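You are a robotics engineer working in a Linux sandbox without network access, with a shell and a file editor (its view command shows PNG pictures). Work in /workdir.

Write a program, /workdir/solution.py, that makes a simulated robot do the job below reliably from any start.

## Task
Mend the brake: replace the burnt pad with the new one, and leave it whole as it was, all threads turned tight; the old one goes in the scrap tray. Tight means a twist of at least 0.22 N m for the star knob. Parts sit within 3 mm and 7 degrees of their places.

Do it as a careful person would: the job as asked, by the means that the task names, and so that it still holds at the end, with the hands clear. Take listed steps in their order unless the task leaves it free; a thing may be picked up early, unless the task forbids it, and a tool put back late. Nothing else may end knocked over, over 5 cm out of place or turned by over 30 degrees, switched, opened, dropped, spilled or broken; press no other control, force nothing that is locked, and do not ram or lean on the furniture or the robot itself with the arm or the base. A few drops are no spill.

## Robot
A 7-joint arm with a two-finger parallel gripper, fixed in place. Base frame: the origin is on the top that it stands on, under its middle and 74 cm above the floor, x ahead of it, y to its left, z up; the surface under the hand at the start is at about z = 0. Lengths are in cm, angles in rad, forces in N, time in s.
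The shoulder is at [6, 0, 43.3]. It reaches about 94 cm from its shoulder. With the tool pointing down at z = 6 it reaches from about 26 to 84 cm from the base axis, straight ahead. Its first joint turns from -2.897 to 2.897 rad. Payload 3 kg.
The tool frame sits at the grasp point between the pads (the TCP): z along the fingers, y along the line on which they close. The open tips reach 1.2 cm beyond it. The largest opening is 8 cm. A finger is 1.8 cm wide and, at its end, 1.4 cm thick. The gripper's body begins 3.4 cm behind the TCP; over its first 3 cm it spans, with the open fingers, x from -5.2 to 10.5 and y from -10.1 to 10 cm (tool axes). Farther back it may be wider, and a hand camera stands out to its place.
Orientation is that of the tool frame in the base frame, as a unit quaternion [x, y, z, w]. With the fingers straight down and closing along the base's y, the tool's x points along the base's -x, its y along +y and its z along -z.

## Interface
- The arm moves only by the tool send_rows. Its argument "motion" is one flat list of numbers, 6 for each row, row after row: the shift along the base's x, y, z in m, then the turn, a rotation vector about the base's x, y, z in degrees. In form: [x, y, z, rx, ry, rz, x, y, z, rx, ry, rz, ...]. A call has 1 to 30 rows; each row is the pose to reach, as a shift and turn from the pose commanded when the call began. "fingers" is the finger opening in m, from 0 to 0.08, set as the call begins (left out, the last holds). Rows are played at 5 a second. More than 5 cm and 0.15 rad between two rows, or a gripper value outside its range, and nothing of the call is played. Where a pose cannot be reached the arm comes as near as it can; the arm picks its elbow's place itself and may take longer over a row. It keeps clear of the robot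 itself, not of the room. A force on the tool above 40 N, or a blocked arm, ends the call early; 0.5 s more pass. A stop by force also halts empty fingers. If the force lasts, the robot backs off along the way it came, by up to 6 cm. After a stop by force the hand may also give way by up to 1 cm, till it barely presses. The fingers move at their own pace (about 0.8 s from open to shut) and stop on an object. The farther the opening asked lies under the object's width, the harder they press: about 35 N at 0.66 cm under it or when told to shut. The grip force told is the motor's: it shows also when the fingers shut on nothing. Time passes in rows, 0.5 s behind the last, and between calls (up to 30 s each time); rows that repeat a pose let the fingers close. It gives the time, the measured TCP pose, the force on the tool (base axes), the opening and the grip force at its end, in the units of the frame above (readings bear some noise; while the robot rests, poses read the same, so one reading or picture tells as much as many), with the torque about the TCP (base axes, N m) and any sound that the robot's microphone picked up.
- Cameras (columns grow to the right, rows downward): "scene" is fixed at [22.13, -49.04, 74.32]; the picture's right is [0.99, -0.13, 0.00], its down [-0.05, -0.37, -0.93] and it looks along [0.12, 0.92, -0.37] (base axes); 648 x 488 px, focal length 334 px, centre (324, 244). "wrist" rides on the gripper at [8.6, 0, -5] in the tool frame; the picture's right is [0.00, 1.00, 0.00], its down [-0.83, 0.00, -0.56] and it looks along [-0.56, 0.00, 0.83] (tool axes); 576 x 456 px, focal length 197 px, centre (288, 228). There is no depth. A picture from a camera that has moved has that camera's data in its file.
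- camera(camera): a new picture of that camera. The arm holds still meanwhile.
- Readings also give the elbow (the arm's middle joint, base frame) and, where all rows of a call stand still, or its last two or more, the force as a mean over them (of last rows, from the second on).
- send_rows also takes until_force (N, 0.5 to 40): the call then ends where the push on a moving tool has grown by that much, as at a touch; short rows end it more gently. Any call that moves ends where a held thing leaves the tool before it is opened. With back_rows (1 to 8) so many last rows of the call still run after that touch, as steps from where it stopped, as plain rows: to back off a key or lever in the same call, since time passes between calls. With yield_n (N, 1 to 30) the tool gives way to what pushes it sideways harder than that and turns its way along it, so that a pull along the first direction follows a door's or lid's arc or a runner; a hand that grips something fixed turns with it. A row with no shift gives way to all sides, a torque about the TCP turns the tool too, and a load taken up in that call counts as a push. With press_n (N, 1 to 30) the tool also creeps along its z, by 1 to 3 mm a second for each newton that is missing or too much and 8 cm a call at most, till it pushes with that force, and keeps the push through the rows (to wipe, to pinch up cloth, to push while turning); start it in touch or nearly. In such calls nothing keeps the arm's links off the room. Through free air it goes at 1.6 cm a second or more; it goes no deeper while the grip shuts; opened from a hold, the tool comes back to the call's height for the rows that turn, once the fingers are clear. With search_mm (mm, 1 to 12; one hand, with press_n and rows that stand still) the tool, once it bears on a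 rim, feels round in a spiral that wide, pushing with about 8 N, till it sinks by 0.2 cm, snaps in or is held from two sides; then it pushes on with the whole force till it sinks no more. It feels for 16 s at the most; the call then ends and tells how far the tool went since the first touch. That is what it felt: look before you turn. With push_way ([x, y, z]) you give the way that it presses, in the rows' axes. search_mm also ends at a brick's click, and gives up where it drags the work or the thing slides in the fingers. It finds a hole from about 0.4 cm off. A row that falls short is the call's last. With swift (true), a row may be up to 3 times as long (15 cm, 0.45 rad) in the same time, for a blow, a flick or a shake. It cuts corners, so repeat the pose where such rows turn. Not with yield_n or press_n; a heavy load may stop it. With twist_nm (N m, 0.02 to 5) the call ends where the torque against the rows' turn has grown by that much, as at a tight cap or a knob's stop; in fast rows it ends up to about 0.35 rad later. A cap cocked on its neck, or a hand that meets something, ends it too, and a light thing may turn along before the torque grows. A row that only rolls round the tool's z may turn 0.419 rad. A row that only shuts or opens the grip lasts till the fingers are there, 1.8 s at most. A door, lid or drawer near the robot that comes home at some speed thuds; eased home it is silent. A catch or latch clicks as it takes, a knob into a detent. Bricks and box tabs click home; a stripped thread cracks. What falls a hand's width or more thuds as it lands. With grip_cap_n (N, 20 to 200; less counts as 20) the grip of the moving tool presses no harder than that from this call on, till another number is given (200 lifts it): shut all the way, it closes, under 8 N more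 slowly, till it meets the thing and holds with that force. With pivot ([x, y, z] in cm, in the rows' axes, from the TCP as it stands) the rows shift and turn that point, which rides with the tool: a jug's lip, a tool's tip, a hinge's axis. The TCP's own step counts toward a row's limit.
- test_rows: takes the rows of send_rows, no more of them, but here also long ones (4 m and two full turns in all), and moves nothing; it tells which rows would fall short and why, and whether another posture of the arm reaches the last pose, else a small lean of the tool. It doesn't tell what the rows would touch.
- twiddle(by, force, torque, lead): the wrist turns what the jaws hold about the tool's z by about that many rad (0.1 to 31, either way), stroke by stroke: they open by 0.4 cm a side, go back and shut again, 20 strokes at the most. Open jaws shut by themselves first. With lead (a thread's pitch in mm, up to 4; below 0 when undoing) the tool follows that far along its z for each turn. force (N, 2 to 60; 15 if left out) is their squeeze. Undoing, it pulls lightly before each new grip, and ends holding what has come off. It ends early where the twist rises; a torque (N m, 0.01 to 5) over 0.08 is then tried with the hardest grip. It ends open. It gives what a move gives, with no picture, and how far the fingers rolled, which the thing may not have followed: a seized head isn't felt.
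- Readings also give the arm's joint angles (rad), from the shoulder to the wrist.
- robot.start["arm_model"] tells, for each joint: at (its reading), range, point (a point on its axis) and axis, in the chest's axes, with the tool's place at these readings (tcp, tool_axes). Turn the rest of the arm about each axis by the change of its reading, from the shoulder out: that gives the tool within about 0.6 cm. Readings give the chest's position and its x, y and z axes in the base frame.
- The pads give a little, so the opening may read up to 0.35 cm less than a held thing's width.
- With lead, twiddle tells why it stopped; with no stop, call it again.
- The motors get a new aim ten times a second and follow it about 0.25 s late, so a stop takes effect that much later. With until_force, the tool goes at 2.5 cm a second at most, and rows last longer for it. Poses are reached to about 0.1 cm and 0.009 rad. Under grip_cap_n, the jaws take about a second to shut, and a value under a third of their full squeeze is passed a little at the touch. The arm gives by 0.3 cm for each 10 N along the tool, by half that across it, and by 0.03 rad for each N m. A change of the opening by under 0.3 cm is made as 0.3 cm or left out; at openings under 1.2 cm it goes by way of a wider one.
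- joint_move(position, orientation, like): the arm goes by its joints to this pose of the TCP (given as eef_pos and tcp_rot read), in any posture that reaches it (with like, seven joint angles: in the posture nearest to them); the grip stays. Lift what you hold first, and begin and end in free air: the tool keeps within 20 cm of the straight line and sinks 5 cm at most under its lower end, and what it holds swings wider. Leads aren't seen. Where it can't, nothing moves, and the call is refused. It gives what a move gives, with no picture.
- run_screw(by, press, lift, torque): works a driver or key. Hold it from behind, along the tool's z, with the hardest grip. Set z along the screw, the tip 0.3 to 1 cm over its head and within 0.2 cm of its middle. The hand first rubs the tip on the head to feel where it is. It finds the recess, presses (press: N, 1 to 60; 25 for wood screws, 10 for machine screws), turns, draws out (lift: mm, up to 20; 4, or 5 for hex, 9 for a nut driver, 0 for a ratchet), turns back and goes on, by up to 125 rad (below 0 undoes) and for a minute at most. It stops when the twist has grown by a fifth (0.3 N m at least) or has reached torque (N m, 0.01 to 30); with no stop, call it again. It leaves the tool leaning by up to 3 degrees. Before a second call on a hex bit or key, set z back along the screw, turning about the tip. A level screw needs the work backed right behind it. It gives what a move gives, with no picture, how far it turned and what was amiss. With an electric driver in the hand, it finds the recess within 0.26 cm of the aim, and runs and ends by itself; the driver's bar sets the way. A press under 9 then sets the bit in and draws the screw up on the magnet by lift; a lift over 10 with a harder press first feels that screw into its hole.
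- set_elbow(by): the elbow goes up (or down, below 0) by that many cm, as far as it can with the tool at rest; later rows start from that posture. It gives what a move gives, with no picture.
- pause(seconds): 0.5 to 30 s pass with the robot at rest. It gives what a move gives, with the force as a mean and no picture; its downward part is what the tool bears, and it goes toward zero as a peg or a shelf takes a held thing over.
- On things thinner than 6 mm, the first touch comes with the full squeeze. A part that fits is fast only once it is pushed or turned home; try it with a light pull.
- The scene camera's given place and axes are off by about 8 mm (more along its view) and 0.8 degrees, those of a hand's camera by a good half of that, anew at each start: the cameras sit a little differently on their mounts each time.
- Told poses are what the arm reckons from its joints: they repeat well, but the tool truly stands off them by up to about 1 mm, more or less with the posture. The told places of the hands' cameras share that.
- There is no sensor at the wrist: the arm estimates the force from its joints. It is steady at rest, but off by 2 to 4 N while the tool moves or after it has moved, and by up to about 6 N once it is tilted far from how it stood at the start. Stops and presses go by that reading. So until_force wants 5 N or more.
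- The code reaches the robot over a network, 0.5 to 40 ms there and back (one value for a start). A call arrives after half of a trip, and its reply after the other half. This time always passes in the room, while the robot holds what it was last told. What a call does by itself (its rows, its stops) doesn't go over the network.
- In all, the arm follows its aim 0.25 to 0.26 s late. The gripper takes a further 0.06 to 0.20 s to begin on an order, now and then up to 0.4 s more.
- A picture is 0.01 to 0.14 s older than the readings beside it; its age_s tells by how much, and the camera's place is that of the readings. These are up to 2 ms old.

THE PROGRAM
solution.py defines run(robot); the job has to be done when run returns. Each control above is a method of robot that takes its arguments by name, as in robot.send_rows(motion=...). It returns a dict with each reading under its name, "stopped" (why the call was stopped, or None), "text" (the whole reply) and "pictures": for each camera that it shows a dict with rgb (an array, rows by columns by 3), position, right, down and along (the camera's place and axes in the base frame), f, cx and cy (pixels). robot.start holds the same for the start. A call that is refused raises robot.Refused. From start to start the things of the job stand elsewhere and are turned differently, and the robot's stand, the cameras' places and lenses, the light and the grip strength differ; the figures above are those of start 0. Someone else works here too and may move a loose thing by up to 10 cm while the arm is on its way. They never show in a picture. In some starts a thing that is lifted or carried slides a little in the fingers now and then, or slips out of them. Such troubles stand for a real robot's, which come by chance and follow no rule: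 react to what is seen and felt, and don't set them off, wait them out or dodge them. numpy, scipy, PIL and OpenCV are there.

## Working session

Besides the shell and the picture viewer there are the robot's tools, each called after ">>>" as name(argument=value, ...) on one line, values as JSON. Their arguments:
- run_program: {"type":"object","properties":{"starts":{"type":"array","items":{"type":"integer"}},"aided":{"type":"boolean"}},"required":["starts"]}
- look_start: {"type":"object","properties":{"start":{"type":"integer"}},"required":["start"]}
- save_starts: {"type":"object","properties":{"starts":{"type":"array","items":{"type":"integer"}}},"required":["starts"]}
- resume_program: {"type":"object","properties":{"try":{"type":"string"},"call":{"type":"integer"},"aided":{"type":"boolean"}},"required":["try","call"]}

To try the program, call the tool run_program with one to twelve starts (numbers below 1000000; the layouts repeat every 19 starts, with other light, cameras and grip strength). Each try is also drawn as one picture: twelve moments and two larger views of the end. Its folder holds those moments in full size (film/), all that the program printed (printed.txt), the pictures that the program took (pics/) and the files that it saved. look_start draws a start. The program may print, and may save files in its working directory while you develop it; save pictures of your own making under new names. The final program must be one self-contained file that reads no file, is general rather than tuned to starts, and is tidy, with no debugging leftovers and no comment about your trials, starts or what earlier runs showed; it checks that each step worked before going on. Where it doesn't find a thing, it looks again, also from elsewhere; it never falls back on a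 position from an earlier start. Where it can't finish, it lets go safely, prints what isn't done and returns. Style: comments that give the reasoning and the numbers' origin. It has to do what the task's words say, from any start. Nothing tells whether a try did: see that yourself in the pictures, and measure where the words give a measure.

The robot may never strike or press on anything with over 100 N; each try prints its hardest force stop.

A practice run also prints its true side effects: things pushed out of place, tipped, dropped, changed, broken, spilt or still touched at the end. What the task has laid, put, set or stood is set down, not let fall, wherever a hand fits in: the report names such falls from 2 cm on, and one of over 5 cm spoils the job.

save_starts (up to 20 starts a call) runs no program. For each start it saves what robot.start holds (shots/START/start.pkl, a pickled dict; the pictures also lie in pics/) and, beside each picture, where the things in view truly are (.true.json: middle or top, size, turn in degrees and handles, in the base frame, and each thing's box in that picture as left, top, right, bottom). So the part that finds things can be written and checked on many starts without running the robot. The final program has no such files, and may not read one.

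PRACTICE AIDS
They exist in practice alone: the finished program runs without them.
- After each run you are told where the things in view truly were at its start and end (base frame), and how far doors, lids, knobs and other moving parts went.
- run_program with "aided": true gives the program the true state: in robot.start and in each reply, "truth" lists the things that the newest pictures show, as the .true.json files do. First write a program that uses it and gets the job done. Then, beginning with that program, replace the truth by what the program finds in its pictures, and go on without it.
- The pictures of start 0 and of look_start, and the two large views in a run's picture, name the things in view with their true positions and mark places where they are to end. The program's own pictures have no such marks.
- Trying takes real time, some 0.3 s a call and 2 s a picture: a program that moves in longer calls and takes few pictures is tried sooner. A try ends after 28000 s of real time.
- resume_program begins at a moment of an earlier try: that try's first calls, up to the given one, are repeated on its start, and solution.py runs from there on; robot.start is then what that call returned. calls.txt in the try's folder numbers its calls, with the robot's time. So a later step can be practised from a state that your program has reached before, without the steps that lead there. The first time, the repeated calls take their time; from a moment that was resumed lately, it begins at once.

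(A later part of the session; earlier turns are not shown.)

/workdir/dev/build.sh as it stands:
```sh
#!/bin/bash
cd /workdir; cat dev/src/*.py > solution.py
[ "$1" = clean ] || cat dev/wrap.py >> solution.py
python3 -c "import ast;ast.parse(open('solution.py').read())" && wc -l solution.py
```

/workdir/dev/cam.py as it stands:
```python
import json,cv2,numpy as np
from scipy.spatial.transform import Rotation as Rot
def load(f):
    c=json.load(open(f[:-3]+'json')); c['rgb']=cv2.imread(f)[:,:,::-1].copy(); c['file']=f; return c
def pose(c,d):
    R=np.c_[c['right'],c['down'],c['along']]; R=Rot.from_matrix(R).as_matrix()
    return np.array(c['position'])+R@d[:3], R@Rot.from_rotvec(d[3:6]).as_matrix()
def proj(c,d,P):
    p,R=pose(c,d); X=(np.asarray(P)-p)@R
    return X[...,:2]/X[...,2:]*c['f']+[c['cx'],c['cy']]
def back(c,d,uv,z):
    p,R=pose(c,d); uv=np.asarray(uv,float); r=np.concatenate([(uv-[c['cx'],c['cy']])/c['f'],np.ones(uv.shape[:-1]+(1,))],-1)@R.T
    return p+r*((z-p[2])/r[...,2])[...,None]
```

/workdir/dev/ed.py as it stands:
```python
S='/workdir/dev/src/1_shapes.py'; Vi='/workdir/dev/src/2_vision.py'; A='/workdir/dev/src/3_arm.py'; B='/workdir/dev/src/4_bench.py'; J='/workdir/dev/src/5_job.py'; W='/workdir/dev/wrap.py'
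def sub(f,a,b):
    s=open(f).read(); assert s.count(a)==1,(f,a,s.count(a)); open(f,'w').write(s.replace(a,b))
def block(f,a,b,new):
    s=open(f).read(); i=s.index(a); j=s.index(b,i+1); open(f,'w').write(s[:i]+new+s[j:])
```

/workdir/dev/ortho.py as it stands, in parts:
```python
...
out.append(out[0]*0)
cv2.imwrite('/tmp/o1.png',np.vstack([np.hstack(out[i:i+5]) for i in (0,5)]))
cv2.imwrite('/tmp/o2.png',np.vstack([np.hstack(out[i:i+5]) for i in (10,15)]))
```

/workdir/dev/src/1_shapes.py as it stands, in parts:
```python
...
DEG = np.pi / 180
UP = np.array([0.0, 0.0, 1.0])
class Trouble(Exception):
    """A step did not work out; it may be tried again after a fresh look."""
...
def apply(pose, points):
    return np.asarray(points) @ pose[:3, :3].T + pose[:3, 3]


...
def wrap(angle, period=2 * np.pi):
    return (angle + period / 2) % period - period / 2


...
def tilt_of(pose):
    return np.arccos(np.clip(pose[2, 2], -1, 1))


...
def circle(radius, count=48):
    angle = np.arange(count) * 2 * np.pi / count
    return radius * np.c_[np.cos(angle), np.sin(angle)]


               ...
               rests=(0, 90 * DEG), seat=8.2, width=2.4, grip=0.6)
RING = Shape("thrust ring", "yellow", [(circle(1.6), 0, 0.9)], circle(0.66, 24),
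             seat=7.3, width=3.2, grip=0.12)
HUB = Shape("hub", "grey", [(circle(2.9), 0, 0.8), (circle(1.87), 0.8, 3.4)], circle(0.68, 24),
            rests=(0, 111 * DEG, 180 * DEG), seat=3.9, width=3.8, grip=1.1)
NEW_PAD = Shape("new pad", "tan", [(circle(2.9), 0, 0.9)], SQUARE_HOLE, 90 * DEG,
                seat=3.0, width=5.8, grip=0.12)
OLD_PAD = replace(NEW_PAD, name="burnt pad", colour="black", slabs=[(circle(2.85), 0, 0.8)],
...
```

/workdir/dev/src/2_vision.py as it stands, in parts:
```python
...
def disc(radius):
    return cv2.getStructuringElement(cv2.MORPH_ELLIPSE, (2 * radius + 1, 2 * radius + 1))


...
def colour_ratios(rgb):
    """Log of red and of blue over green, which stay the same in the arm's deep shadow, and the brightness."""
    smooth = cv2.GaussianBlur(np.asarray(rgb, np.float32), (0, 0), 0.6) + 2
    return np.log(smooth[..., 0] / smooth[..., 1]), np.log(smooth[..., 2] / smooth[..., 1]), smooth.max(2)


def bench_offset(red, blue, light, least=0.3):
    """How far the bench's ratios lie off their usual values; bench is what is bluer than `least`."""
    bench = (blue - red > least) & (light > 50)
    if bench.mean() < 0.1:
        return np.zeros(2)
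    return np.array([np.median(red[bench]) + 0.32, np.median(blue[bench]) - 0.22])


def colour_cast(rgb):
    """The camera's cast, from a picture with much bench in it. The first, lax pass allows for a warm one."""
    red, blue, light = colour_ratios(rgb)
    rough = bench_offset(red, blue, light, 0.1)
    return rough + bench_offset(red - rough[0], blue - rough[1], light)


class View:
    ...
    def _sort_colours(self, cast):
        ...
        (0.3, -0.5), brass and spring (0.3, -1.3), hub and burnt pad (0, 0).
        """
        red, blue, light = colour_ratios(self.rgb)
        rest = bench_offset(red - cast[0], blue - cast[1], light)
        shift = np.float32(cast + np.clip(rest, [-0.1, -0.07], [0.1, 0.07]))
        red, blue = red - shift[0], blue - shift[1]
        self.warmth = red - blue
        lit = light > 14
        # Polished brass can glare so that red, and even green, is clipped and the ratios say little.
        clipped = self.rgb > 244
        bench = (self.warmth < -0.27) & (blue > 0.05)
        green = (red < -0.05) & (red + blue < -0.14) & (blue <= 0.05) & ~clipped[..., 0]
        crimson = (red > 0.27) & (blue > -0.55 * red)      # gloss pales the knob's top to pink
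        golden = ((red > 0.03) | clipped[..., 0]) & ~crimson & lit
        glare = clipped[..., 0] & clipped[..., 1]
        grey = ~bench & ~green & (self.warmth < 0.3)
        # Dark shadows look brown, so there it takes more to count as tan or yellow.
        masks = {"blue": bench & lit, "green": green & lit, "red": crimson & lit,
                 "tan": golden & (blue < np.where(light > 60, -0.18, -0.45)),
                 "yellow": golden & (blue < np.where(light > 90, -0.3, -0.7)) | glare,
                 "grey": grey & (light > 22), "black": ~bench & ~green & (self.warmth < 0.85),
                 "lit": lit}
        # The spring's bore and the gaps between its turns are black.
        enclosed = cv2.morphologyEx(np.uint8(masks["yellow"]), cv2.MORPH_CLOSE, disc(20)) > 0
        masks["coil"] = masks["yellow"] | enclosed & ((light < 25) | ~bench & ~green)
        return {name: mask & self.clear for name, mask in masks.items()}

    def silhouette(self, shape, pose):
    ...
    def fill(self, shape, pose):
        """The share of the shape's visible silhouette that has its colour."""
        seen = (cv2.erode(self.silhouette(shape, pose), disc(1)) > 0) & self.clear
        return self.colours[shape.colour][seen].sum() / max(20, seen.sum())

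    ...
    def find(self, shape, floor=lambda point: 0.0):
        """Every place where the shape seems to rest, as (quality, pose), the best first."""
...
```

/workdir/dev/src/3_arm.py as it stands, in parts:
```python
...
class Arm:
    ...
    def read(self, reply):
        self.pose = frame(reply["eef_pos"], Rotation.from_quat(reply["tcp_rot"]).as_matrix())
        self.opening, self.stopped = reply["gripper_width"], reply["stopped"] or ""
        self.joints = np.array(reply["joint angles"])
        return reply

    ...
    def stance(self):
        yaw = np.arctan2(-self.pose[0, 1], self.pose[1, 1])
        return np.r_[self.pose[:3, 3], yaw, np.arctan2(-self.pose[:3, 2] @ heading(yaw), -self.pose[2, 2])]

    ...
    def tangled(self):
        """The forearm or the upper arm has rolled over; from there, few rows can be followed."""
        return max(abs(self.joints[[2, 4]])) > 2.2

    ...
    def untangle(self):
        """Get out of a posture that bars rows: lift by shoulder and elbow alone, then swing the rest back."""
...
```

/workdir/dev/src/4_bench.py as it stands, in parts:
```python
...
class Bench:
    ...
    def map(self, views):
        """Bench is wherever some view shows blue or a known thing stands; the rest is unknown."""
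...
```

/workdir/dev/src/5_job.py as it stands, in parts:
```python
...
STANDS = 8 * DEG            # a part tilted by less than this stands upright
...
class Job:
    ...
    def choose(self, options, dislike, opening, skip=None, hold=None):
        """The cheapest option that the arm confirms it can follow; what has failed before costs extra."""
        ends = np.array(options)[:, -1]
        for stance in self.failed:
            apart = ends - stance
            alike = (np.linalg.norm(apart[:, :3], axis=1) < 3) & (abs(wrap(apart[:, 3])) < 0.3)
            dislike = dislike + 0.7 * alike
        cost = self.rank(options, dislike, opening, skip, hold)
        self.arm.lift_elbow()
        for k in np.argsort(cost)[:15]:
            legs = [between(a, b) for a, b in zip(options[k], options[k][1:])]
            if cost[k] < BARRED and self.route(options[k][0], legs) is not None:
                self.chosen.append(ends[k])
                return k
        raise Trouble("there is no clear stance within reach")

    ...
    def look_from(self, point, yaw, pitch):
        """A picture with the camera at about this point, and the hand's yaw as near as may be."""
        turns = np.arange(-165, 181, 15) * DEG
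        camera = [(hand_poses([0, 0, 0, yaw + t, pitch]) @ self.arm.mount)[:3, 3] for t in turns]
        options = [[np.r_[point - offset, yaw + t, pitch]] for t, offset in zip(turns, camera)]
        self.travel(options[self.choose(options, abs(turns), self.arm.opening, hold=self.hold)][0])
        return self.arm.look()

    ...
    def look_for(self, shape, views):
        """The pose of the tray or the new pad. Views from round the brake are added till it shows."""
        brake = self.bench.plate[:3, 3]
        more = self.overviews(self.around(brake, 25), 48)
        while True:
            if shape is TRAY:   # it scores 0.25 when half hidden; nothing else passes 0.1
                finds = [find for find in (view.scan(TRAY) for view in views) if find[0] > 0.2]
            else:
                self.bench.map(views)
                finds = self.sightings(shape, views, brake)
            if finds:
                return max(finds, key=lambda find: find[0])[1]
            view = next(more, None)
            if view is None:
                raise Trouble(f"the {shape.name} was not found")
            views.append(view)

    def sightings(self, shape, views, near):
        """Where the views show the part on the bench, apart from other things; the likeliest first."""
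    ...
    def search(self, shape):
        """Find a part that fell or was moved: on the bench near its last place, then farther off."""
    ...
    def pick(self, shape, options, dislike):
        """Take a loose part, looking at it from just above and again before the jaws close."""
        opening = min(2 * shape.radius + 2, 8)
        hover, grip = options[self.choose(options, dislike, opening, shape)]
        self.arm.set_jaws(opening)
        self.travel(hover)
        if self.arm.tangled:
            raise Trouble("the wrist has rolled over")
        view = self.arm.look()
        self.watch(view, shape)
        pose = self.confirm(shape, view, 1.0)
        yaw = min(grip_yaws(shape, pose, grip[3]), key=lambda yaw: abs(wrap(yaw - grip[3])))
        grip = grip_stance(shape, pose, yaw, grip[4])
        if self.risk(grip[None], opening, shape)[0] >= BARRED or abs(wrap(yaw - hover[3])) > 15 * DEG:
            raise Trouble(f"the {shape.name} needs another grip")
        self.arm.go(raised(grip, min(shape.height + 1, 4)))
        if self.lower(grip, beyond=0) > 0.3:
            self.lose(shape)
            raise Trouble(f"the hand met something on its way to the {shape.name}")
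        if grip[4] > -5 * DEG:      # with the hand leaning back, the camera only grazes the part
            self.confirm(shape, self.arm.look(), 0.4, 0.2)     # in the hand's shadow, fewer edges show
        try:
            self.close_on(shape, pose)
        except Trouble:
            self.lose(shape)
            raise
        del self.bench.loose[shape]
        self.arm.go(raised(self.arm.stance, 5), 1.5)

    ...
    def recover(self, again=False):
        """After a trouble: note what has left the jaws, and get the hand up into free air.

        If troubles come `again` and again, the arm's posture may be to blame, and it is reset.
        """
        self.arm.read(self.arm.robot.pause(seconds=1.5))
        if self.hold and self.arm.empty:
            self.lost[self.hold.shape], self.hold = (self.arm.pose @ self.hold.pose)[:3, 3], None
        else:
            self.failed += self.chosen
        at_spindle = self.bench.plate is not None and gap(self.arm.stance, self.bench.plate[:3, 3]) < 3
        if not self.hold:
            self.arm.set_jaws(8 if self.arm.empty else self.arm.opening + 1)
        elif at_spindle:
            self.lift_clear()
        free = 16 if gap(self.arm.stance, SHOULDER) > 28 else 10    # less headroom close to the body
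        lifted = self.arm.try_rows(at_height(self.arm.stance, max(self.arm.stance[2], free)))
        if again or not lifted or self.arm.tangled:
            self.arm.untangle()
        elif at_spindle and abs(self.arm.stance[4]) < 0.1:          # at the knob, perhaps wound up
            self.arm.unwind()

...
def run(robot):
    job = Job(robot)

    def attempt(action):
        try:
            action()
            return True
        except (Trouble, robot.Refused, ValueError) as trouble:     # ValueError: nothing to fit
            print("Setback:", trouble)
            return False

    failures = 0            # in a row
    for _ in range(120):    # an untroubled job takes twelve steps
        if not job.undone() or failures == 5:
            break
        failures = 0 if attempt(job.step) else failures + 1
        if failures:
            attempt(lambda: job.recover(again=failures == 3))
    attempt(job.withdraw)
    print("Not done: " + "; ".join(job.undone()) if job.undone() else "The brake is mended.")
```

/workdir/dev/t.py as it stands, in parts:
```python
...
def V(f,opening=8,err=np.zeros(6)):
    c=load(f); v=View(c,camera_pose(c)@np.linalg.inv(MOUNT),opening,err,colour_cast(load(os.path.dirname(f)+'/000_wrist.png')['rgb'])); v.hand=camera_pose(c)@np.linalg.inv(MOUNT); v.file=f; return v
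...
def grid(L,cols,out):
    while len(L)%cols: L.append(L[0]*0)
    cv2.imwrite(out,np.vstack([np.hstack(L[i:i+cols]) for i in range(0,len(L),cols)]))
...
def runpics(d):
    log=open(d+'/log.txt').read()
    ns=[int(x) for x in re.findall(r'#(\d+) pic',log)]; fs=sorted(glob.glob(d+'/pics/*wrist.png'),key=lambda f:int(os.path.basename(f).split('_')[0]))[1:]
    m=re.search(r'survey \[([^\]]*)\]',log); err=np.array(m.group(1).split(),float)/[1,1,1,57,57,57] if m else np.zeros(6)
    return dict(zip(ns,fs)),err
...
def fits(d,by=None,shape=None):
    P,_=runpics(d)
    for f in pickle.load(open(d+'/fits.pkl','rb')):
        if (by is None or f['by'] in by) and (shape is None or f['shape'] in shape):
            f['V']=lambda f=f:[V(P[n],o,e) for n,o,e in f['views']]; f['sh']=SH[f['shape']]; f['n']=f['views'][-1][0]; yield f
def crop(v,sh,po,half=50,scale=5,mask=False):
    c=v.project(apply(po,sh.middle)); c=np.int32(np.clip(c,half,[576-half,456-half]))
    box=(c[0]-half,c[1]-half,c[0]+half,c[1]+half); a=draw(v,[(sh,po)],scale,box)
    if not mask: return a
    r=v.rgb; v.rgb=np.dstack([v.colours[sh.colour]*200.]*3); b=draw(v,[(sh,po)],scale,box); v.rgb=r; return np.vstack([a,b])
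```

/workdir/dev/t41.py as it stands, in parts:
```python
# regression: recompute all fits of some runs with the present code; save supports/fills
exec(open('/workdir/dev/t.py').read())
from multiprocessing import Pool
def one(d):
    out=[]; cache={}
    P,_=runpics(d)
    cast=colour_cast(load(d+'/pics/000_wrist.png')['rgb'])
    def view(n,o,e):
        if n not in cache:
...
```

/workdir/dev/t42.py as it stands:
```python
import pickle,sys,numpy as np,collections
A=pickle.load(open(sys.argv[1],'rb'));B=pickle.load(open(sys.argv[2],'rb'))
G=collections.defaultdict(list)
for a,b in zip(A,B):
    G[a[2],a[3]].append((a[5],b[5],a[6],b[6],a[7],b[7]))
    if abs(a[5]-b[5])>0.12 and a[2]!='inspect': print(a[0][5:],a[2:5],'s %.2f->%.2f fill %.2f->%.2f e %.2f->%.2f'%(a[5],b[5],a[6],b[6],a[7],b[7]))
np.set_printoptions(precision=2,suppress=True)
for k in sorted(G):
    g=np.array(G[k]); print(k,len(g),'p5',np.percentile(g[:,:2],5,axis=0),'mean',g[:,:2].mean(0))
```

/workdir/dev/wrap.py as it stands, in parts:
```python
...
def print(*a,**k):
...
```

```bash
cd /workdir; n=$(grep -n "rolled over" runs/062_start1004/log.txt | head -1 | cut -d: -f1); sed -n "$((n-4)),+62p" runs/062_start1004/log.txt | grep -v " pic$" | cut -c1-190; echo; grep "inspect none\|inspect \[" runs/062_start24/log.txt runs/062_start8/log.txt | cut -c1-150
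```

```text
   #364 test (row 21: joint 2, 7 at its end (1 is at the shoulder); short by 0.1 cm and 0.087 rad; anoth
   #365 test (row 23: joint 2, 7 at its end (1 is at the shoulder); short by 0.5 cm and 0.157 rad; anoth
   choose [41.79 30.57  1.61] tw101 yaw142 p50 cost 2.29 (best 2.16) via z11
   #367 send_rows t748 [35.26, 30.43, 11.14] F [-2.3, 1.3, -0.1] w 4.3 0.0   
TROUBLE the wrist has rolled over (last support 0.50)
recover
   #370 pause t753 [41.79, 30.55, 6.57] F [-1.7, -1.0, 2.3] w 4.3 0.1   
   #371 send_rows t754 [41.79, 30.55, 6.57] F [-1.7, -0.9, 2.2] w 5.29 0.1   
pick spring
   #374 set_elbow t757 [41.78, 30.57, 16.0] F [-0.6, 0.8, 0.9] w 5.29 0.0   [ 2.85 -1.27 -1.85  2.33 -1.93  1.95 -0.47]
   #375 test (row 22: joint 2, 7 at its end (1 is at the shoulder); short by 0.1 cm and 0.157 rad; anoth
   #376 test (row 24: joint 2, 7 at its end (1 is at the shoulder); short by 0.5 cm and 0.192 rad; anoth
   choose [41.79 30.57  1.61] tw101 yaw142 p50 cost 2.99 (best 2.16) via z16
   #378 send_rows t758 [41.78, 30.56, 15.99] F [-0.6, 0.8, 0.9] w 4.3 0.0   
TROUBLE the wrist has rolled over (last support 0.50)
recover
   #381 pause t763 [41.76, 30.64, 6.67] F [0.3, -0.9, 0.3] w 4.3 0.1   
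   #382 send_rows t764 [41.76, 30.64, 6.66] F [0.2, -0.8, 0.4] w 5.29 0.1   
pick spring
   #385 set_elbow t767 [41.8, 30.58, 16.0] F [0.8, -1.5, -0.6] w 5.29 0.2   [ 2.85 -1.25 -1.86  2.34 -1.92  1.93 -0.47]
   #386 test (row 22: joint 2, 7 at its end (1 is at the shoulder); short by 0.1 cm and 0.157 rad; anoth
   #387 test (row 24: joint 2, 7 at its end (1 is at the shoulder); short by 0.5 cm and 0.192 rad; anoth
   #388 test (row 22: joint 2, 7 at its end (1 is at the shoulder); short by 0.2 cm and 0.087 rad; anoth
   #389 test (row 24: joint 2, 7 at its end (1 is at the shoulder); short by 0.3 cm and 0.122 rad; anoth
   choose [41.79 30.57  1.61] tw101 yaw142 p50 cost 3.69 (best 2.16) via z16
   #391 send_rows t768 [41.8, 30.58, 15.99] F [0.8, -1.4, -0.7] w 4.3 0.0   
TROUBLE the wrist has rolled over (last support 0.50)
recover
   #394 pause t773 [41.8, 30.56, 6.58] F [-0.4, -1.6, 1.8] w 4.3 0.1   
   #395 send_rows t774 [41.8, 30.56, 6.58] F [-0.3, -1.5, 1.8] w 5.29 0.1   
untangle
   #398 joint_move t778 [46.45, 23.59, 44.26] F [1.4, -3.0, 3.0] w 5.29 0.1   [ 2.77 -0.3  -1.78  2.66 -2.09  2.12 -0.55]
   #399 joint_move t782 [36.45, 26.0, 44.01] F [-0.5, -1.5, -2.2] w 5.29 0.1   [ 0.69 -0.46  0.02  2.51  0.01  1.09  0.  ]
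pick spring
   choose [42.16 30.28  1.63] tw-78 yaw-38 p-28 cost 2.16 (best 2.16) via z44
   #401 send_rows t784 [36.45, 26.0, 44.01] F [-0.4, -1.6, -2.3] w 4.3 0.0   
TROUBLE the wrist has rolled over (last support 0.50)
recover
   #405 pause t796 [42.18, 30.3, 6.61] F [-0.6, -0.3, -0.2] w 4.3 0.2   
   #406 send_rows t797 [42.18, 30.3, 6.6] F [-0.6, -0.3, -0.2] w 5.29 0.3   
untangle
   #409 joint_move t801 [35.92, 42.6, 44.52] F [-2.2, -0.5, -1.0] w 5.29 0.0   [-1.29  0.47  2.21  2.57  0.05  0.29  1.63]
   #410 joint_move t806 [36.71, 25.64, 44.03] F [-0.1, 0.9, -1.9] w 5.29 0.1   [ 0.68 -0.46  0.02  2.51  0.01  1.09 -0.01]
pick spring
   choose [42.16 30.28  1.63] tw-78 yaw-38 p-28 cost 2.86 (best 2.86) via z44
   #412 send_rows t808 [36.7, 25.65, 44.03] F [-0.4, 0.8, -2.3] w 4.3 0.1   
TROUBLE the wrist has rolled over (last support 0.50)
recover
   #416 pause t820 [42.13, 30.3, 6.7] F [-0.8, 1.1, 0.5] w 4.3 0.0   
   #417 send_rows t821 [42.13, 30.3, 6.7] F [-0.9, 1.0, 0.5] w 5.29 0.0   
untangle
   #420 joint_move t826 [35.94, 42.44, 44.47] F [-0.7, -2.8, -2.4] w 5.29 0.0   [-1.3   0.47  2.21  2.57  0.04  0.28  1.65]
   #421 joint_move t830 [36.61, 25.74, 44.01] F [-0.4, -0.3, -1.9] w 5.29 0.1   [ 0.68 -0.46  0.02  2.52  0.01  1.09 -0.01]
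withdraw
END cpu 25

runs/062_start24/log.txt:   inspect [ 6.94 52.06  0.45] y0.0 t0.0 TRUE [7.1, 52.0, 0.5] y-120.0 t0
runs/062_start24/log.txt:   inspect [12.03 57.46  0.45] y0.0 t0.0 TRUE [12.1, 57.4, 0.5] y-95.0 t0
runs/062_start24/log.txt:   inspect none TRUE [12.4, 58.8, 1.6] y-149.0 t90
runs/062_start24/log.txt:   inspect none TRUE [12.4, 58.8, 1.6] y-149.0 t90
runs/062_start24/log.txt:   inspect none TRUE [12.4, 58.8, 1.6] y-149.0 t90
runs/062_start24/log.txt:   inspect none TRUE [12.4, 58.8, 1.6] y-149.0 t90
runs/062_start24/log.txt:   inspect none TRUE [12.4, 58.8, 1.6] y-149.0 t90
runs/062_start24/log.txt:   inspect none TRUE [12.4, 58.8, 1.6] y-149.0 t90
runs/062_start24/log.txt:   inspect none TRUE [12.4, 58.8, 1.6] y-149.0 t90
runs/062_start24/log.txt:   inspect none TRUE [12.4, 58.8, 1.6] y-149.0 t90
runs/062_start24/log.txt:   inspect none TRUE [12.4, 58.8, 1.6] y-149.0 t90
runs/062_start24/log.txt:   inspect none TRUE [12.4, 58.8, 1.6] y-149.0 t90
runs/062_start24/log.txt:   inspect none TRUE [12.4, 58.8, 1.6] y-149.0 t90
runs/062_start24/log.txt:   inspect none TRUE [12.4, 58.8, 1.6] y-149.0 t90
runs/062_start8/log.txt:   inspect none TRUE [3.6, 50.6, 0.5] y-149.0 t0
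runs/062_start8/log.txt:   inspect none TRUE [3.6, 50.6, 0.5] y-149.0 t0
runs/062_start8/log.txt:   inspect none TRUE [3.6, 50.6, 0.5] y-149.0 t0
runs/062_start8/log.txt:   inspect none TRUE [3.6, 50.6, 0.5] y-149.0 t0
runs/062_start8/log.txt:   inspect [ 3.71 50.72  0.45] y0.0 t0.0 TRUE [3.6, 50.6, 0.5] y-149.0 t0
```

```bash
cd /workdir; grep -n "#3[0-6][0-9] .*\[ *[-0-9. ]*\]$\|^search\|^inspect\|^pick" runs/062_start1004/log.txt | tail -32 | sed 's/F \[[^]]*\]//' | cut -c1-150; echo; python3 - <<'E'
import re,glob,numpy as np
# how often is the posture off-nominal at a grip?
rows=[]
for f in sorted(glob.glob('/workdir/runs/05[1-9]*/log.txt')+glob.glob('/workdir/runs/06*/log.txt')):
    for l in open(f):
        m=re.search(r'#(\d+) (send_rows|set_elbow).*\[([-\d. ]+)\]\s*$',l)
        if m:
            j=np.array(m.group(3).split(),float)
            if len(j)==7: rows.append((f.split('/')[3],m.group(1),m.group(2),j))
print(len(rows))
seen={}
for r in rows:
    if abs(r[3][2])>1.35 or abs(r[3][4])>1.9:
        seen.setdefault(r[0],[]).append(r)
for k,v in seen.items(): print(k,len(v),v[0][1:3],v[0][3],v[-1][1:3],v[-1][3])
E
```

```text
135:pick burnt pad
155:pick new pad
180:pick hub
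206:pick thrust ring
225:search thrust ring
229:inspect thrust ring
235:pick thrust ring
260:pick spring
270:   #306 send_rows t676 [38.66, 33.3, 2.03]  w 2.33 26.2   [ 1.27  0.88 -0.25  2.07 -0.87  0.78 -0.37]
277:search spring
281:inspect spring
284:   #321 set_elbow t692 [39.93, 33.67, 11.08]  w 8.0 0.0   [ 1.21  0.59 -0.29  2.23 -0.61  0.7  -0.6 ]
288:pick spring
289:   #326 set_elbow t696 [34.02, 30.14, 11.07]  w 8.0 0.1   [ 1.27  0.49 -0.29  2.42 -0.67  0.66 -0.48]
297:   #336 send_rows t714 [41.2, 31.21, 1.65]  w 2.18 26.0   [ 1.75  1.1  -0.64  2.24  0.81  0.19  1.23]
299:   #338 set_elbow t719 [41.14, 31.17, 6.59]  w 0.0 17.8   [ 1.55  0.8  -0.64  2.38 -0.22  0.16  1.96]
307:search spring
309:   #347 set_elbow t727 [41.17, 31.15, 15.99]  w 8.0 0.1   [ 1.67  0.51 -0.8   2.48 -0.38  0.34  1.98]
312:inspect spring
313:   #353 set_elbow t739 [40.56, 34.13, 31.11]  w 8.0 0.1   [ 2.86 -0.56 -1.79  2.16 -0.97  1.5  -0.44]
316:   #358 set_elbow t743 [41.51, 33.37, 11.12]  w 8.0 0.2   [ 2.86 -1.5  -1.83  2.09 -1.75  1.89 -0.2 ]
320:pick spring
321:   #363 set_elbow t746 [35.27, 30.43, 11.15]  w 8.0 0.1   [ 2.86 -1.29 -1.91  2.28 -1.6   1.73 -0.06]
330:pick spring
340:pick spring
355:pick spring
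365:pick spring

1650
051_start2009 4 ('163', 'send_rows') [ 0.71  1.02 -0.46  2.03 -2.64 -0.52 -0.92] ('236', 'set_elbow') [-2.55 -0.84  2.85  2.11 -1.82 -0.58  0.44]
054_start2016 1 ('15', 'set_elbow') [ 0.06 -1.04  1.51  1.83  1.04  1.49  1.37] ('15', 'set_elbow') [ 0.06 -1.04  1.51  1.83  1.04  1.49  1.37]
058_start2021 1 ('332', 'set_elbow') [-0.08  0.38  0.26  2.62 -1.92  0.61 -0.31] ('332', 'set_elbow') [-0.08  0.38  0.26  2.62 -1.92  0.61 -0.31]
061_start2054 1 ('249', 'set_elbow') [ 0.32 -0.16  1.63  2.4  -0.4   1.08 -0.81] ('249', 'set_elbow') [ 0.32 -0.16  1.63  2.4  -0.4   1.08 -0.81]
062_start1004 5 ('353', 'set_elbow') [ 2.86 -0.56 -1.79  2.16 -0.97  1.5  -0.44] ('385', 'set_elbow') [ 2.85 -1.25 -1.86  2.34 -1.92  1.93 -0.47]
```

```bash
cd /workdir; cat > dev/t44.py <<'E'
exec(open('/workdir/dev/t.py').read())
L=[]
seen=set()
for f in fits('runs/062_start8',['inspect']):
    if f['shape']!='thrust ring': continue
    print(f['n'],f['support'],f['pose'][:3,3],tilt_of(f['pose'])/DEG)
    if f['n'] in seen: continue
    seen.add(f['n'])
    for v in f['V'](): L.append(crop(v,f['sh'],f['pose'],36,2,True))
grid(L,len(L),'/tmp/o.png')
E
python3 dev/t44.py; grep -n "^inspect thrust" -A7 runs/062_start8/log.txt | grep "choose\|inspect\|TROUB" | cut -c1-130
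```

```text
118 0.44375 [ 3.61 50.73 -0.  ] 0.0
118 0.4857142857142857 [ 3.68 50.66 -0.14] 8.387385248774054
165 0.45 [ 3.68 50.75 -0.  ] 0.0
165 0.4943181818181818 [ 3.75 50.71 -0.15] 8.548318658400413
205 0.45625 [ 3.62 50.7  -0.  ] 0.0
205 0.5028571428571429 [ 3.72 50.7  -0.36] 9.56783206227376
243 0.95625 [ 3.71 50.72 -0.  ] 0.0
243 0.9285714285714286 [ 3.68 50.68 -0.08] 4.321848602984335
243 0.95625 [ 3.71 50.72 -0.  ] 0.0
243 0.9545454545454546 [ 3.62 50.75  0.  ] 8.962761499094608
88:inspect thrust ring
89-   choose [ 3.48 54.97 11.41] tw-1 yaw92 p34 cost 1.33 (best 1.33) via z31
91-   choose [10.58 55.21 11.43] tw7 yaw92 p34 cost 0.00 (best 0.00) via z11
93-   inspect none TRUE [3.6, 50.6, 0.5] y-149.0 t0
94-   choose [14.07 54.01 31.41] tw71 yaw152 p34 cost 0.00 (best 0.00) via z31
113:inspect thrust ring
114-TROUBLE there is no clear stance within reach (last support 0.67)
115-TROUBLE there is no clear stance within reach (last support 0.67)
116-   choose [15.17 64.63 23.41] tw71 yaw153 p34 cost 0.00 (best 0.00) via z31
118-   choose [12.04 58.34 23.43] tw70 yaw154 p34 cost 0.00 (best 0.00) via z23
120-   inspect none TRUE [3.6, 50.6, 0.5] y-149.0 t0
121:inspect thrust ring
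122-   choose [ 5.56 54.48 11.41] tw-27 yaw64 p34 cost 1.57 (best 1.57) via z23
124-   choose [11.87 51.38 11.52] tw-20 yaw64 p34 cost 0.00 (best 0.00) via z12
126-   inspect none TRUE [3.6, 50.6, 0.5] y-149.0 t0
127-   choose [13.56 51.84 31.41] tw100 yaw-178 p34 cost 0.52 (best 0.52) via z31
149:inspect thrust ring
150-   choose [ 3.49 55.02 11.41] tw-1 yaw92 p34 cost 1.51 (best 1.51) via z31
152-   choose [10.52 55.32 11.46] tw7 yaw92 p34 cost 0.70 (best 0.70) via z11
154-   inspect none TRUE [3.6, 50.6, 0.5] y-149.0 t0
155-   choose [15.6  55.64 31.41] tw42 yaw122 p34 cost 0.52 (best 0.52) via z31
174:inspect thrust ring
175-   choose [ 7.29 52.87 11.41] tw-57 yaw32 p34 cost 2.36 (best 2.36) via z31
177-   choose [ 3.67 58.86 11.42] tw-61 yaw32 p34 cost 0.00 (best 0.00) via z11
179-   inspect [ 3.71 50.72  0.45] y0.0 t0.0 TRUE [3.6, 50.6, 0.5] y-149.0 t0
181-   choose [20.23 55.23  6.47] tw60 yaw135 p48 cost 0.00 (best 0.00) via z16
```

View /tmp/o.png

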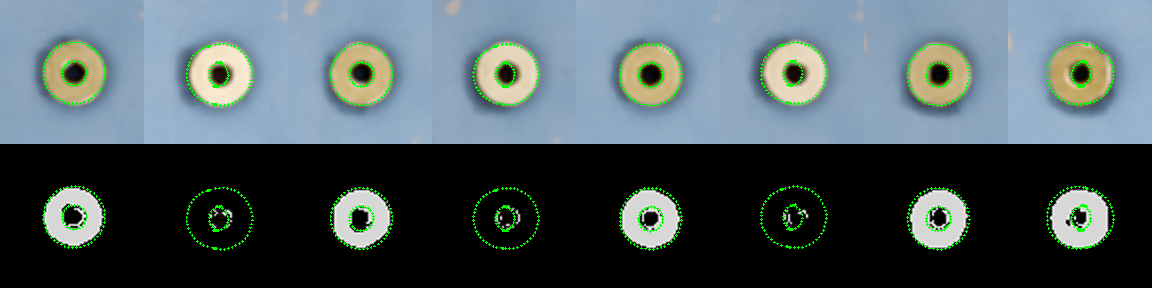

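```bash
cd /workdir; cat > dev/t45.py <<'E'
exec(open('/workdir/dev/t.py').read())
from multiprocessing import Pool
def one(d):
    out=[]; seen=set()
    for f in fits(d,['inspect','confirm','refit_hold','check_seat'],['thrust ring','hub','new pad']):
        if (f['n'],f['shape']) in seen or f['support']<0.4: continue
        seen.add((f['n'],f['shape']))
        for v in f['V']():
            r,b,l=colour_ratios(v.rgb); c=colour_cast(load(d+'/pics/000_wrist.png')['rgb']); c=c+np.clip(bench_offset(r-c[0],b-c[1],l),[-.1,-.07],[.1,.07])
            s=(cv2.erode(v.silhouette(f['sh'],f['pose']),disc(2))>0)&v.clear
            if s.sum()>30:
                k=np.random.choice(s.sum(),min(200,s.sum()),replace=False)
                out.append((f['shape'],d,f['n'],v.fill(f['sh'],f['pose']),np.c_[r[s]-c[0],b[s]-c[1],l[s],v.rgb[s]][k]))
    return out
if __name__=='__main__':
    cv2.setNumThreads(1)
    with Pool(2) as p: R=sum(p.map(one,sorted(glob.glob('runs/06[0-2]_start*')),1),[])
    pickle.dump(R,open('/tmp/px.pkl','wb'))
    for sh in ('thrust ring','hub','new pad'):
        X=np.vstack([r[4] for r in R if r[0]==sh]); print(sh,len(X))
        for a,b in ((60,90),(90,130),(130,170),(170,200),(200,225),(225,245),(245,260)):
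            x=X[(X[:,2]>=a)&(X[:,2]<b)]
            if len(x)>20: print('  ',a,len(x),'red',np.percentile(x[:,0],[2,10,50,90,98]),'blue',np.percentile(x[:,1],[2,10,50,90,98]))
        for r in sorted([r for r in R if r[0]==sh],key=lambda r:r[3])[:6]: print('     ',r[1][5:],r[2],'%.2f'%r[3],np.median(r[4],0))
E
OMP_NUM_THREADS=1 python3 dev/t45.py
```

```text
thrust ring 45200
   60 6569 red [0.   0.23 0.31 0.39 0.44] blue [-2.02 -1.67 -1.26 -0.75  0.02]
   90 13969 red [-0.03  0.2   0.26  0.32  0.35] blue [-1.56 -1.31 -1.01 -0.76  0.05]
   130 13881 red [-0.02  0.15  0.21  0.25  0.27] blue [-1.22 -1.01 -0.8  -0.56  0.03]
   170 4932 red [-0.03  0.09  0.13  0.18  0.24] blue [-1.26 -0.81 -0.57 -0.39  0.03]
   200 924 red [-0.07  0.04  0.09  0.19  0.24] blue [-1.3  -1.02 -0.37 -0.18  0.04]
   225 717 red [-0.13  0.03  0.15  0.17  0.18] blue [-0.95 -0.9  -0.79 -0.17 -0.13]
   245 2392 red [-0.18 -0.18  0.03  0.13  0.15] blue [-0.79 -0.73 -0.62 -0.13 -0.07]
      062_start8 205 0.01 [  0.04  -0.19 221.37 220.   199.   163.  ]
      062_start8 118 0.01 [  0.04  -0.18 243.79 242.   220.   183.  ]
      062_start8 165 0.01 [  0.04  -0.2  217.38 216.   194.   157.  ]
      061_start1003 306 0.45 [  0.06  -0.28 179.39 179.5  142.    93.  ]
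      060_start2049 306 0.58 [ 0.21 -0.82 95.65 86.5  71.5  30.  ]
      061_start36 270 0.58 [ 0.33 -0.88 74.04 70.   56.   24.  ]
hub 43400
   60 8725 red [-0.51 -0.12 -0.01  0.07  0.13] blue [-0.02  0.01  0.04  0.12  0.29]
   90 15801 red [-0.15 -0.07 -0.02  0.04  0.07] blue [0.   0.02 0.04 0.08 0.13]
   130 11222 red [-0.12 -0.09 -0.04  0.    0.06] blue [0.   0.02 0.04 0.07 0.09]
   170 3260 red [-0.12 -0.1  -0.08 -0.01  0.01] blue [0.   0.02 0.05 0.07 0.08]
   200 614 red [-0.11 -0.1  -0.08 -0.03  0.02] blue [-0.01  0.02  0.05  0.07  0.08]
   225 338 red [-0.14 -0.11 -0.09 -0.05 -0.03] blue [0.02 0.03 0.05 0.06 0.07]
   245 86 red [-0.17 -0.15 -0.1  -0.06 -0.05] blue [0.01 0.03 0.05 0.06 0.08]
      061_start2054 258 0.72 [ -0.05   0.03 111.25  83.    95.   108.  ]
      061_start2054 232 0.75 [ -0.08   0.06 116.3   81.    99.5  114.  ]
      061_start2054 265 0.75 [ -0.07   0.05 121.43  83.   102.   116.  ]
      061_start2054 141 0.75 [ -0.05   0.05 104.44  69.    83.   103.  ]
      061_start1003 133 0.78 [ -0.02   0.03 130.21 120.   117.   117.  ]
      060_start2051 223 0.85 [ -0.12   0.09 166.98 149.   154.   165.5 ]
new pad 30400
   60 2988 red [-0.1   0.2   0.46  0.54  0.63] blue [-1.95 -1.22 -0.85 -0.17  0.11]
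   90 5863 red [-0.05  0.33  0.4   0.45  0.47] blue [-1.05 -0.9  -0.71 -0.54  0.07]
   130 8216 red [0.16 0.27 0.34 0.39 0.43] blue [-0.83 -0.7  -0.57 -0.43 -0.29]
   170 5717 red [0.12 0.16 0.24 0.31 0.34] blue [-0.65 -0.56 -0.41 -0.27 -0.22]
   200 1862 red [0.13 0.16 0.19 0.25 0.32] blue [-0.74 -0.46 -0.36 -0.28 -0.22]
   225 716 red [0.11 0.13 0.16 0.29 0.32] blue [-0.73 -0.62 -0.29 -0.25 -0.22]
   245 320 red [0.05 0.1  0.16 0.27 0.32] blue [-0.71 -0.59 -0.5  -0.38 -0.24]
      062_start1025 195 0.66 [ 0.74 -0.91 22.17 20.5   6.    1.  ]
      060_start2046 184 0.84 [  0.33  -0.52 146.68 143.5  104.    57.  ]
      060_start2049 247 0.84 [  0.15  -0.28 175.93 174.   144.   103.  ]
      060_start2051 212 0.87 [  0.23  -0.41 175.01 173.   129.    86.  ]
      062_start1004 205 0.87 [  0.4   -0.68 116.23 114.    81.    42.  ]
      061_start2108 196 0.87 [ 0.58 -0.93 34.22 32.   20.    5.  ]
```

```bash
cd /workdir; cat > /tmp/e.py <<'E'
exec(open('/workdir/dev/ed.py').read())
block(Vi,'        # Polished brass can glare','        # The spring\'s bore','''        # Highlights pale the brass, up to plain white; dark shadows look brown.
        pale, glare = np.clip((light - 150) / 100, 0, 1), self.rgb[..., :2].min(2) > 244
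        bench = (self.warmth < -0.27) & (blue > 0.05)
        green = (red < -0.05) & (red + blue < -0.14) & (blue <= 0.05)
        crimson = (red > 0.27) & (blue > -0.55 * red)      # gloss pales the knob's top to pink
        golden = (red > 0.03 - 0.2 * pale ** 2) & ~crimson & lit
        grey = ~bench & ~green & (self.warmth < 0.3)
        masks = {"blue": bench & lit, "green": green & lit, "red": crimson & lit,
                 "tan": golden & (blue < np.where(light > 60, -0.18 + 0.08 * pale, -0.45)),
                 "yellow": golden & (blue < np.where(light > 90, -0.3 + 0.27 * pale, -0.7)) | glare,
                 "grey": grey & (light > 22), "black": ~bench & ~green & (self.warmth < 0.85),
                 "lit": lit}
''')
sub(S,'''circle(0.66, 24),
             seat=7.3,''','''circle(0.66, 24),
             rests=(0, 90 * DEG), seat=7.3,''')
sub(S,'''SQUARE_HOLE, 90 * DEG,
                seat=3.0,''','''SQUARE_HOLE, 90 * DEG,
                rests=(0, 90 * DEG), seat=3.0,''')
sub(J,'finds = self.sightings(shape, views, brake)','finds = [find for find in self.sightings(shape, views, brake) if tilt_of(find[1]) < STANDS]')
sub(A,'''        """The forearm or the upper arm has rolled over; from there, few rows can be followed."""
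        return max(abs(self.joints[[2, 4]])) > 2.2''','''        """The upper arm or the forearm has rolled over; from there, few rows can be followed."""
        return abs(self.joints[2]) > 1.6 or abs(self.joints[4]) > 2.2''')
sub(J,'''            alike = (np.linalg.norm(apart[:, :3], axis=1) < 3) & (abs(wrap(apart[:, 3])) < 0.3)
''','''            alike = (np.linalg.norm(apart[:, :3], axis=1) < 3) & (abs(wrap(apart[:, 3:])) < [0.3, 0.1]).all(1)
''')
sub(J,'''        opening = min(2 * shape.radius + 2, 8)
        hover, grip = options''','''        if self.arm.tangled:
            self.arm.untangle()
        if self.arm.stance[2] > 35:     # twisting on the way down from there can roll the upper arm over
            self.look_from(self.bench.loose[shape][:3, 3] + 22 * UP, self.arm.stance[3], 0)
        opening = min(2 * shape.radius + 2, 8)
        hover, grip = options''')
sub(J,'raise Trouble("the wrist has rolled over")','raise Trouble("the arm has rolled over")')
sub(J,'''        self.arm.read(self.arm.robot.pause(seconds=1.5))
''','''        self.arm.read(self.arm.robot.pause(seconds=1.5))
        tangled = self.arm.tangled
''')
sub(J,'if again or not lifted or self.arm.tangled:','if again or tangled or not lifted or self.arm.tangled:')
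sub(J,'failures == 5:','failures == 8:')
sub(J,'again=failures == 3','again=failures % 3 == 0')
E
python3 /tmp/e.py; awk 'length>110' dev/src/*; python3 dev/t44.py >/dev/null; cp /tmp/o.png /tmp/o1.png; OMP_NUM_THREADS=1 python3 dev/t41.py /tmp/r2.pkl 058 059 060 061; python3 dev/t42.py /tmp/r1.pkl /tmp/r2.pkl | grep -v "star knob\|burnt\|'hub'"
cat > dev/t46.py <<'E'
exec(open('/workdir/dev/t.py').read())
d='runs/062_start24'; P,err=runpics(d); L=[]
for n in [n for n in P if n>320][:10]:
    v=V(P[n],8,err); F=v.find(RING)
    print(n,[('%.2f'%q,apply(p,RING.middle),int(tilt_of(p)/DEG),int(np.arctan2(p[1,2],p[0,2])/DEG)) for q,p in F[:3]])
    L.append(crop(v,RING,F[0][1],25,2.5,True) if F else L[0]*0)
grid(L,10,'/tmp/o.png'); a=cv2.imread('/tmp/o1.png'); b=cv2.imread('/tmp/o.png'); w=max(a.shape[1],b.shape[1])
cv2.imwrite('/tmp/o.png',np.vstack([np.pad(x,((0,0),(0,w-x.shape[1]),(0,0))) for x in (a,b)]))
E
python3 dev/t46.py
```

```text
48 4196
059_start2037 ('refit_hold', 'spring', 278) s 0.72->0.50 fill 0.66->0.63 e 0.11->0.09
061_start1003 ('check_seat', 'thrust ring', 306) s 0.40->0.62 fill 0.45->0.68 e 0.03->0.06
061_start1003 ('refit_hold', 'spring', 328) s 0.64->0.79 fill 0.77->0.78 e 0.33->0.31
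('check_seat', 'new pad') 46 p5 [0.65 0.65] mean [0.75 0.75]
('check_seat', 'spring') 46 p5 [0.27 0.27] mean [0.35 0.35]
('check_seat', 'thrust ring') 46 p5 [0.57 0.58] mean [0.65 0.66]
('confirm', 'new pad') 222 p5 [0.62 0.62] mean [0.83 0.83]
('confirm', 'spring') 158 p5 [0.85 0.85] mean [0.96 0.96]
('confirm', 'thrust ring') 142 p5 [0.77 0.78] mean [0.94 0.94]
('inspect', 'new pad') 16 p5 [0.52 0.52] mean [0.87 0.87]
('inspect', 'spring') 84 p5 [0.37 0.37] mean [0.74 0.74]
('inspect', 'thrust ring') 16 p5 [0.89 0.89] mean [0.93 0.94]
('refit_hold', 'new pad') 102 p5 [0.75 0.75] mean [0.88 0.88]
('refit_hold', 'spring') 485 p5 [0.55 0.55] mean [0.77 0.77]
('refit_hold', 'thrust ring') 184 p5 [0.81 0.81] mean [0.88 0.88]
('refit_plate', 'brake') 469 p5 [0.77 0.77] mean [0.9 0.9]
('scrap', 'scrap tray') 46 p5 [0.49 0.49] mean [0.76 0.76]
('survey', 'brake') 47 p5 [0.37 0.37] mean [0.56 0.56]
329 [('0.56', array([12.26, 58.89,  1.6 ]), 89, 121), ('0.50', array([43.41, 28.35,  1.6 ]), 89, 11), ('0.18', array([44.45, 27.27,  0.45]), 0, 0)]
333 [('0.51', array([12.3 , 58.72,  1.6 ]), 89, 114), ('0.20', array([26.72, 47.16,  1.6 ]), 89, 58), ('0.13', array([-33.09,  86.26,   1.6 ]), 89, 84)]
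338 [('0.34', array([29.06, 43.76,  1.6 ]), 89, 53), ('0.33', array([12.08, 58.77,  1.6 ]), 89, 110), ('0.08', array([13.48, 57.84,  0.45]), 0, 0)]
342 [('0.55', array([26.44, 46.16,  1.6 ]), 89, 45), ('0.52', array([12.31, 58.82,  1.6 ]), 89, 119), ('0.09', array([13.23, 57.96,  0.45]), 0, 0)]
347 [('0.59', array([ 43.54, 115.49,   1.6 ]), 89, 152), ('0.55', array([43.55, 28.39,  1.6 ]), 89, 1), ('0.53', array([ 44.38, 116.55,   0.45]), 0, 0)]
351 [('0.67', array([43.42, 28.59,  1.6 ]), 89, -5), ('0.48', array([12.17, 58.98,  1.6 ]), 89, 112), ('0.32', array([43.69, 27.64,  0.45]), 0, 0)]
355 [('0.65', array([43.29, 28.57,  1.6 ]), 89, 8), ('0.25', array([12.2 , 59.13,  1.6 ]), 89, 102), ('0.23', array([44.03, 27.8 ,  0.45]), 0, 0)]
359 [('0.53', array([43.51, 28.23,  1.6 ]), 89, 28), ('0.31', array([44.86, 27.67,  0.45]), 0, 0), ('0.29', array([12.02, 58.83,  1.6 ]), 89, 135)]
363 [('0.73', array([43.22, 28.61,  1.6 ]), 89, 8), ('0.63', array([ 36.4 , 116.38,   0.45]), 0, 0), ('0.63', array([ 35.87, 115.3 ,   1.6 ]), 89, 125)]
367 [('0.77', array([43.49, 28.77,  1.6 ]), 89, 63), ('0.60', array([12.18, 58.91,  1.6 ]), 89, 118), ('0.55', array([44.16, 27.89,  0.45]), 0, 0)]
```

View /tmp/o.png

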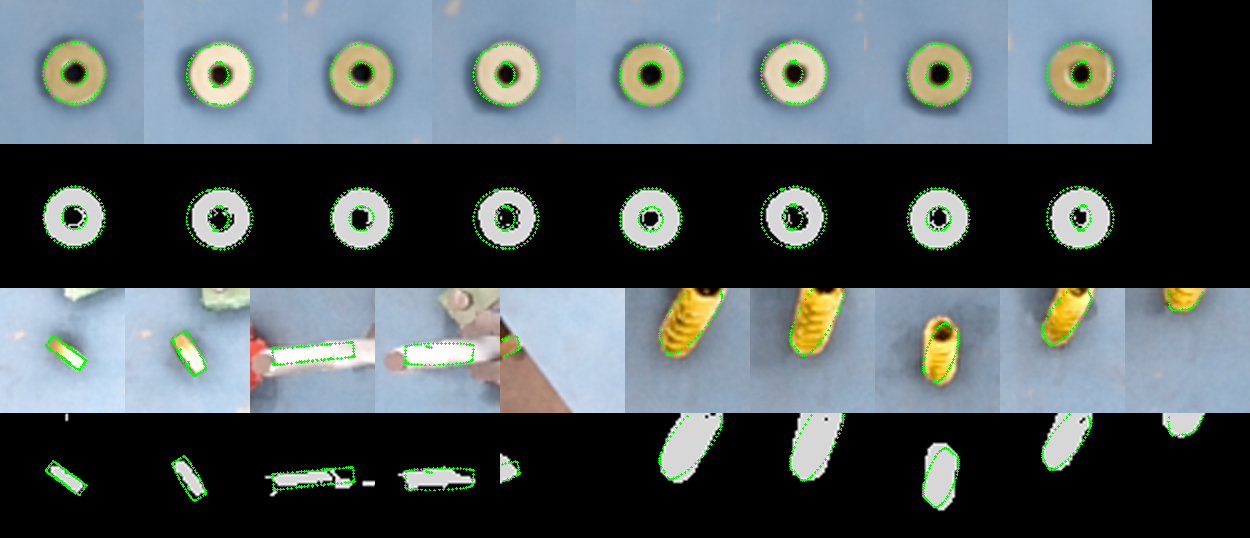

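```bash
cd /workdir; dev/build.sh
```

```text
1863 solution.py
```

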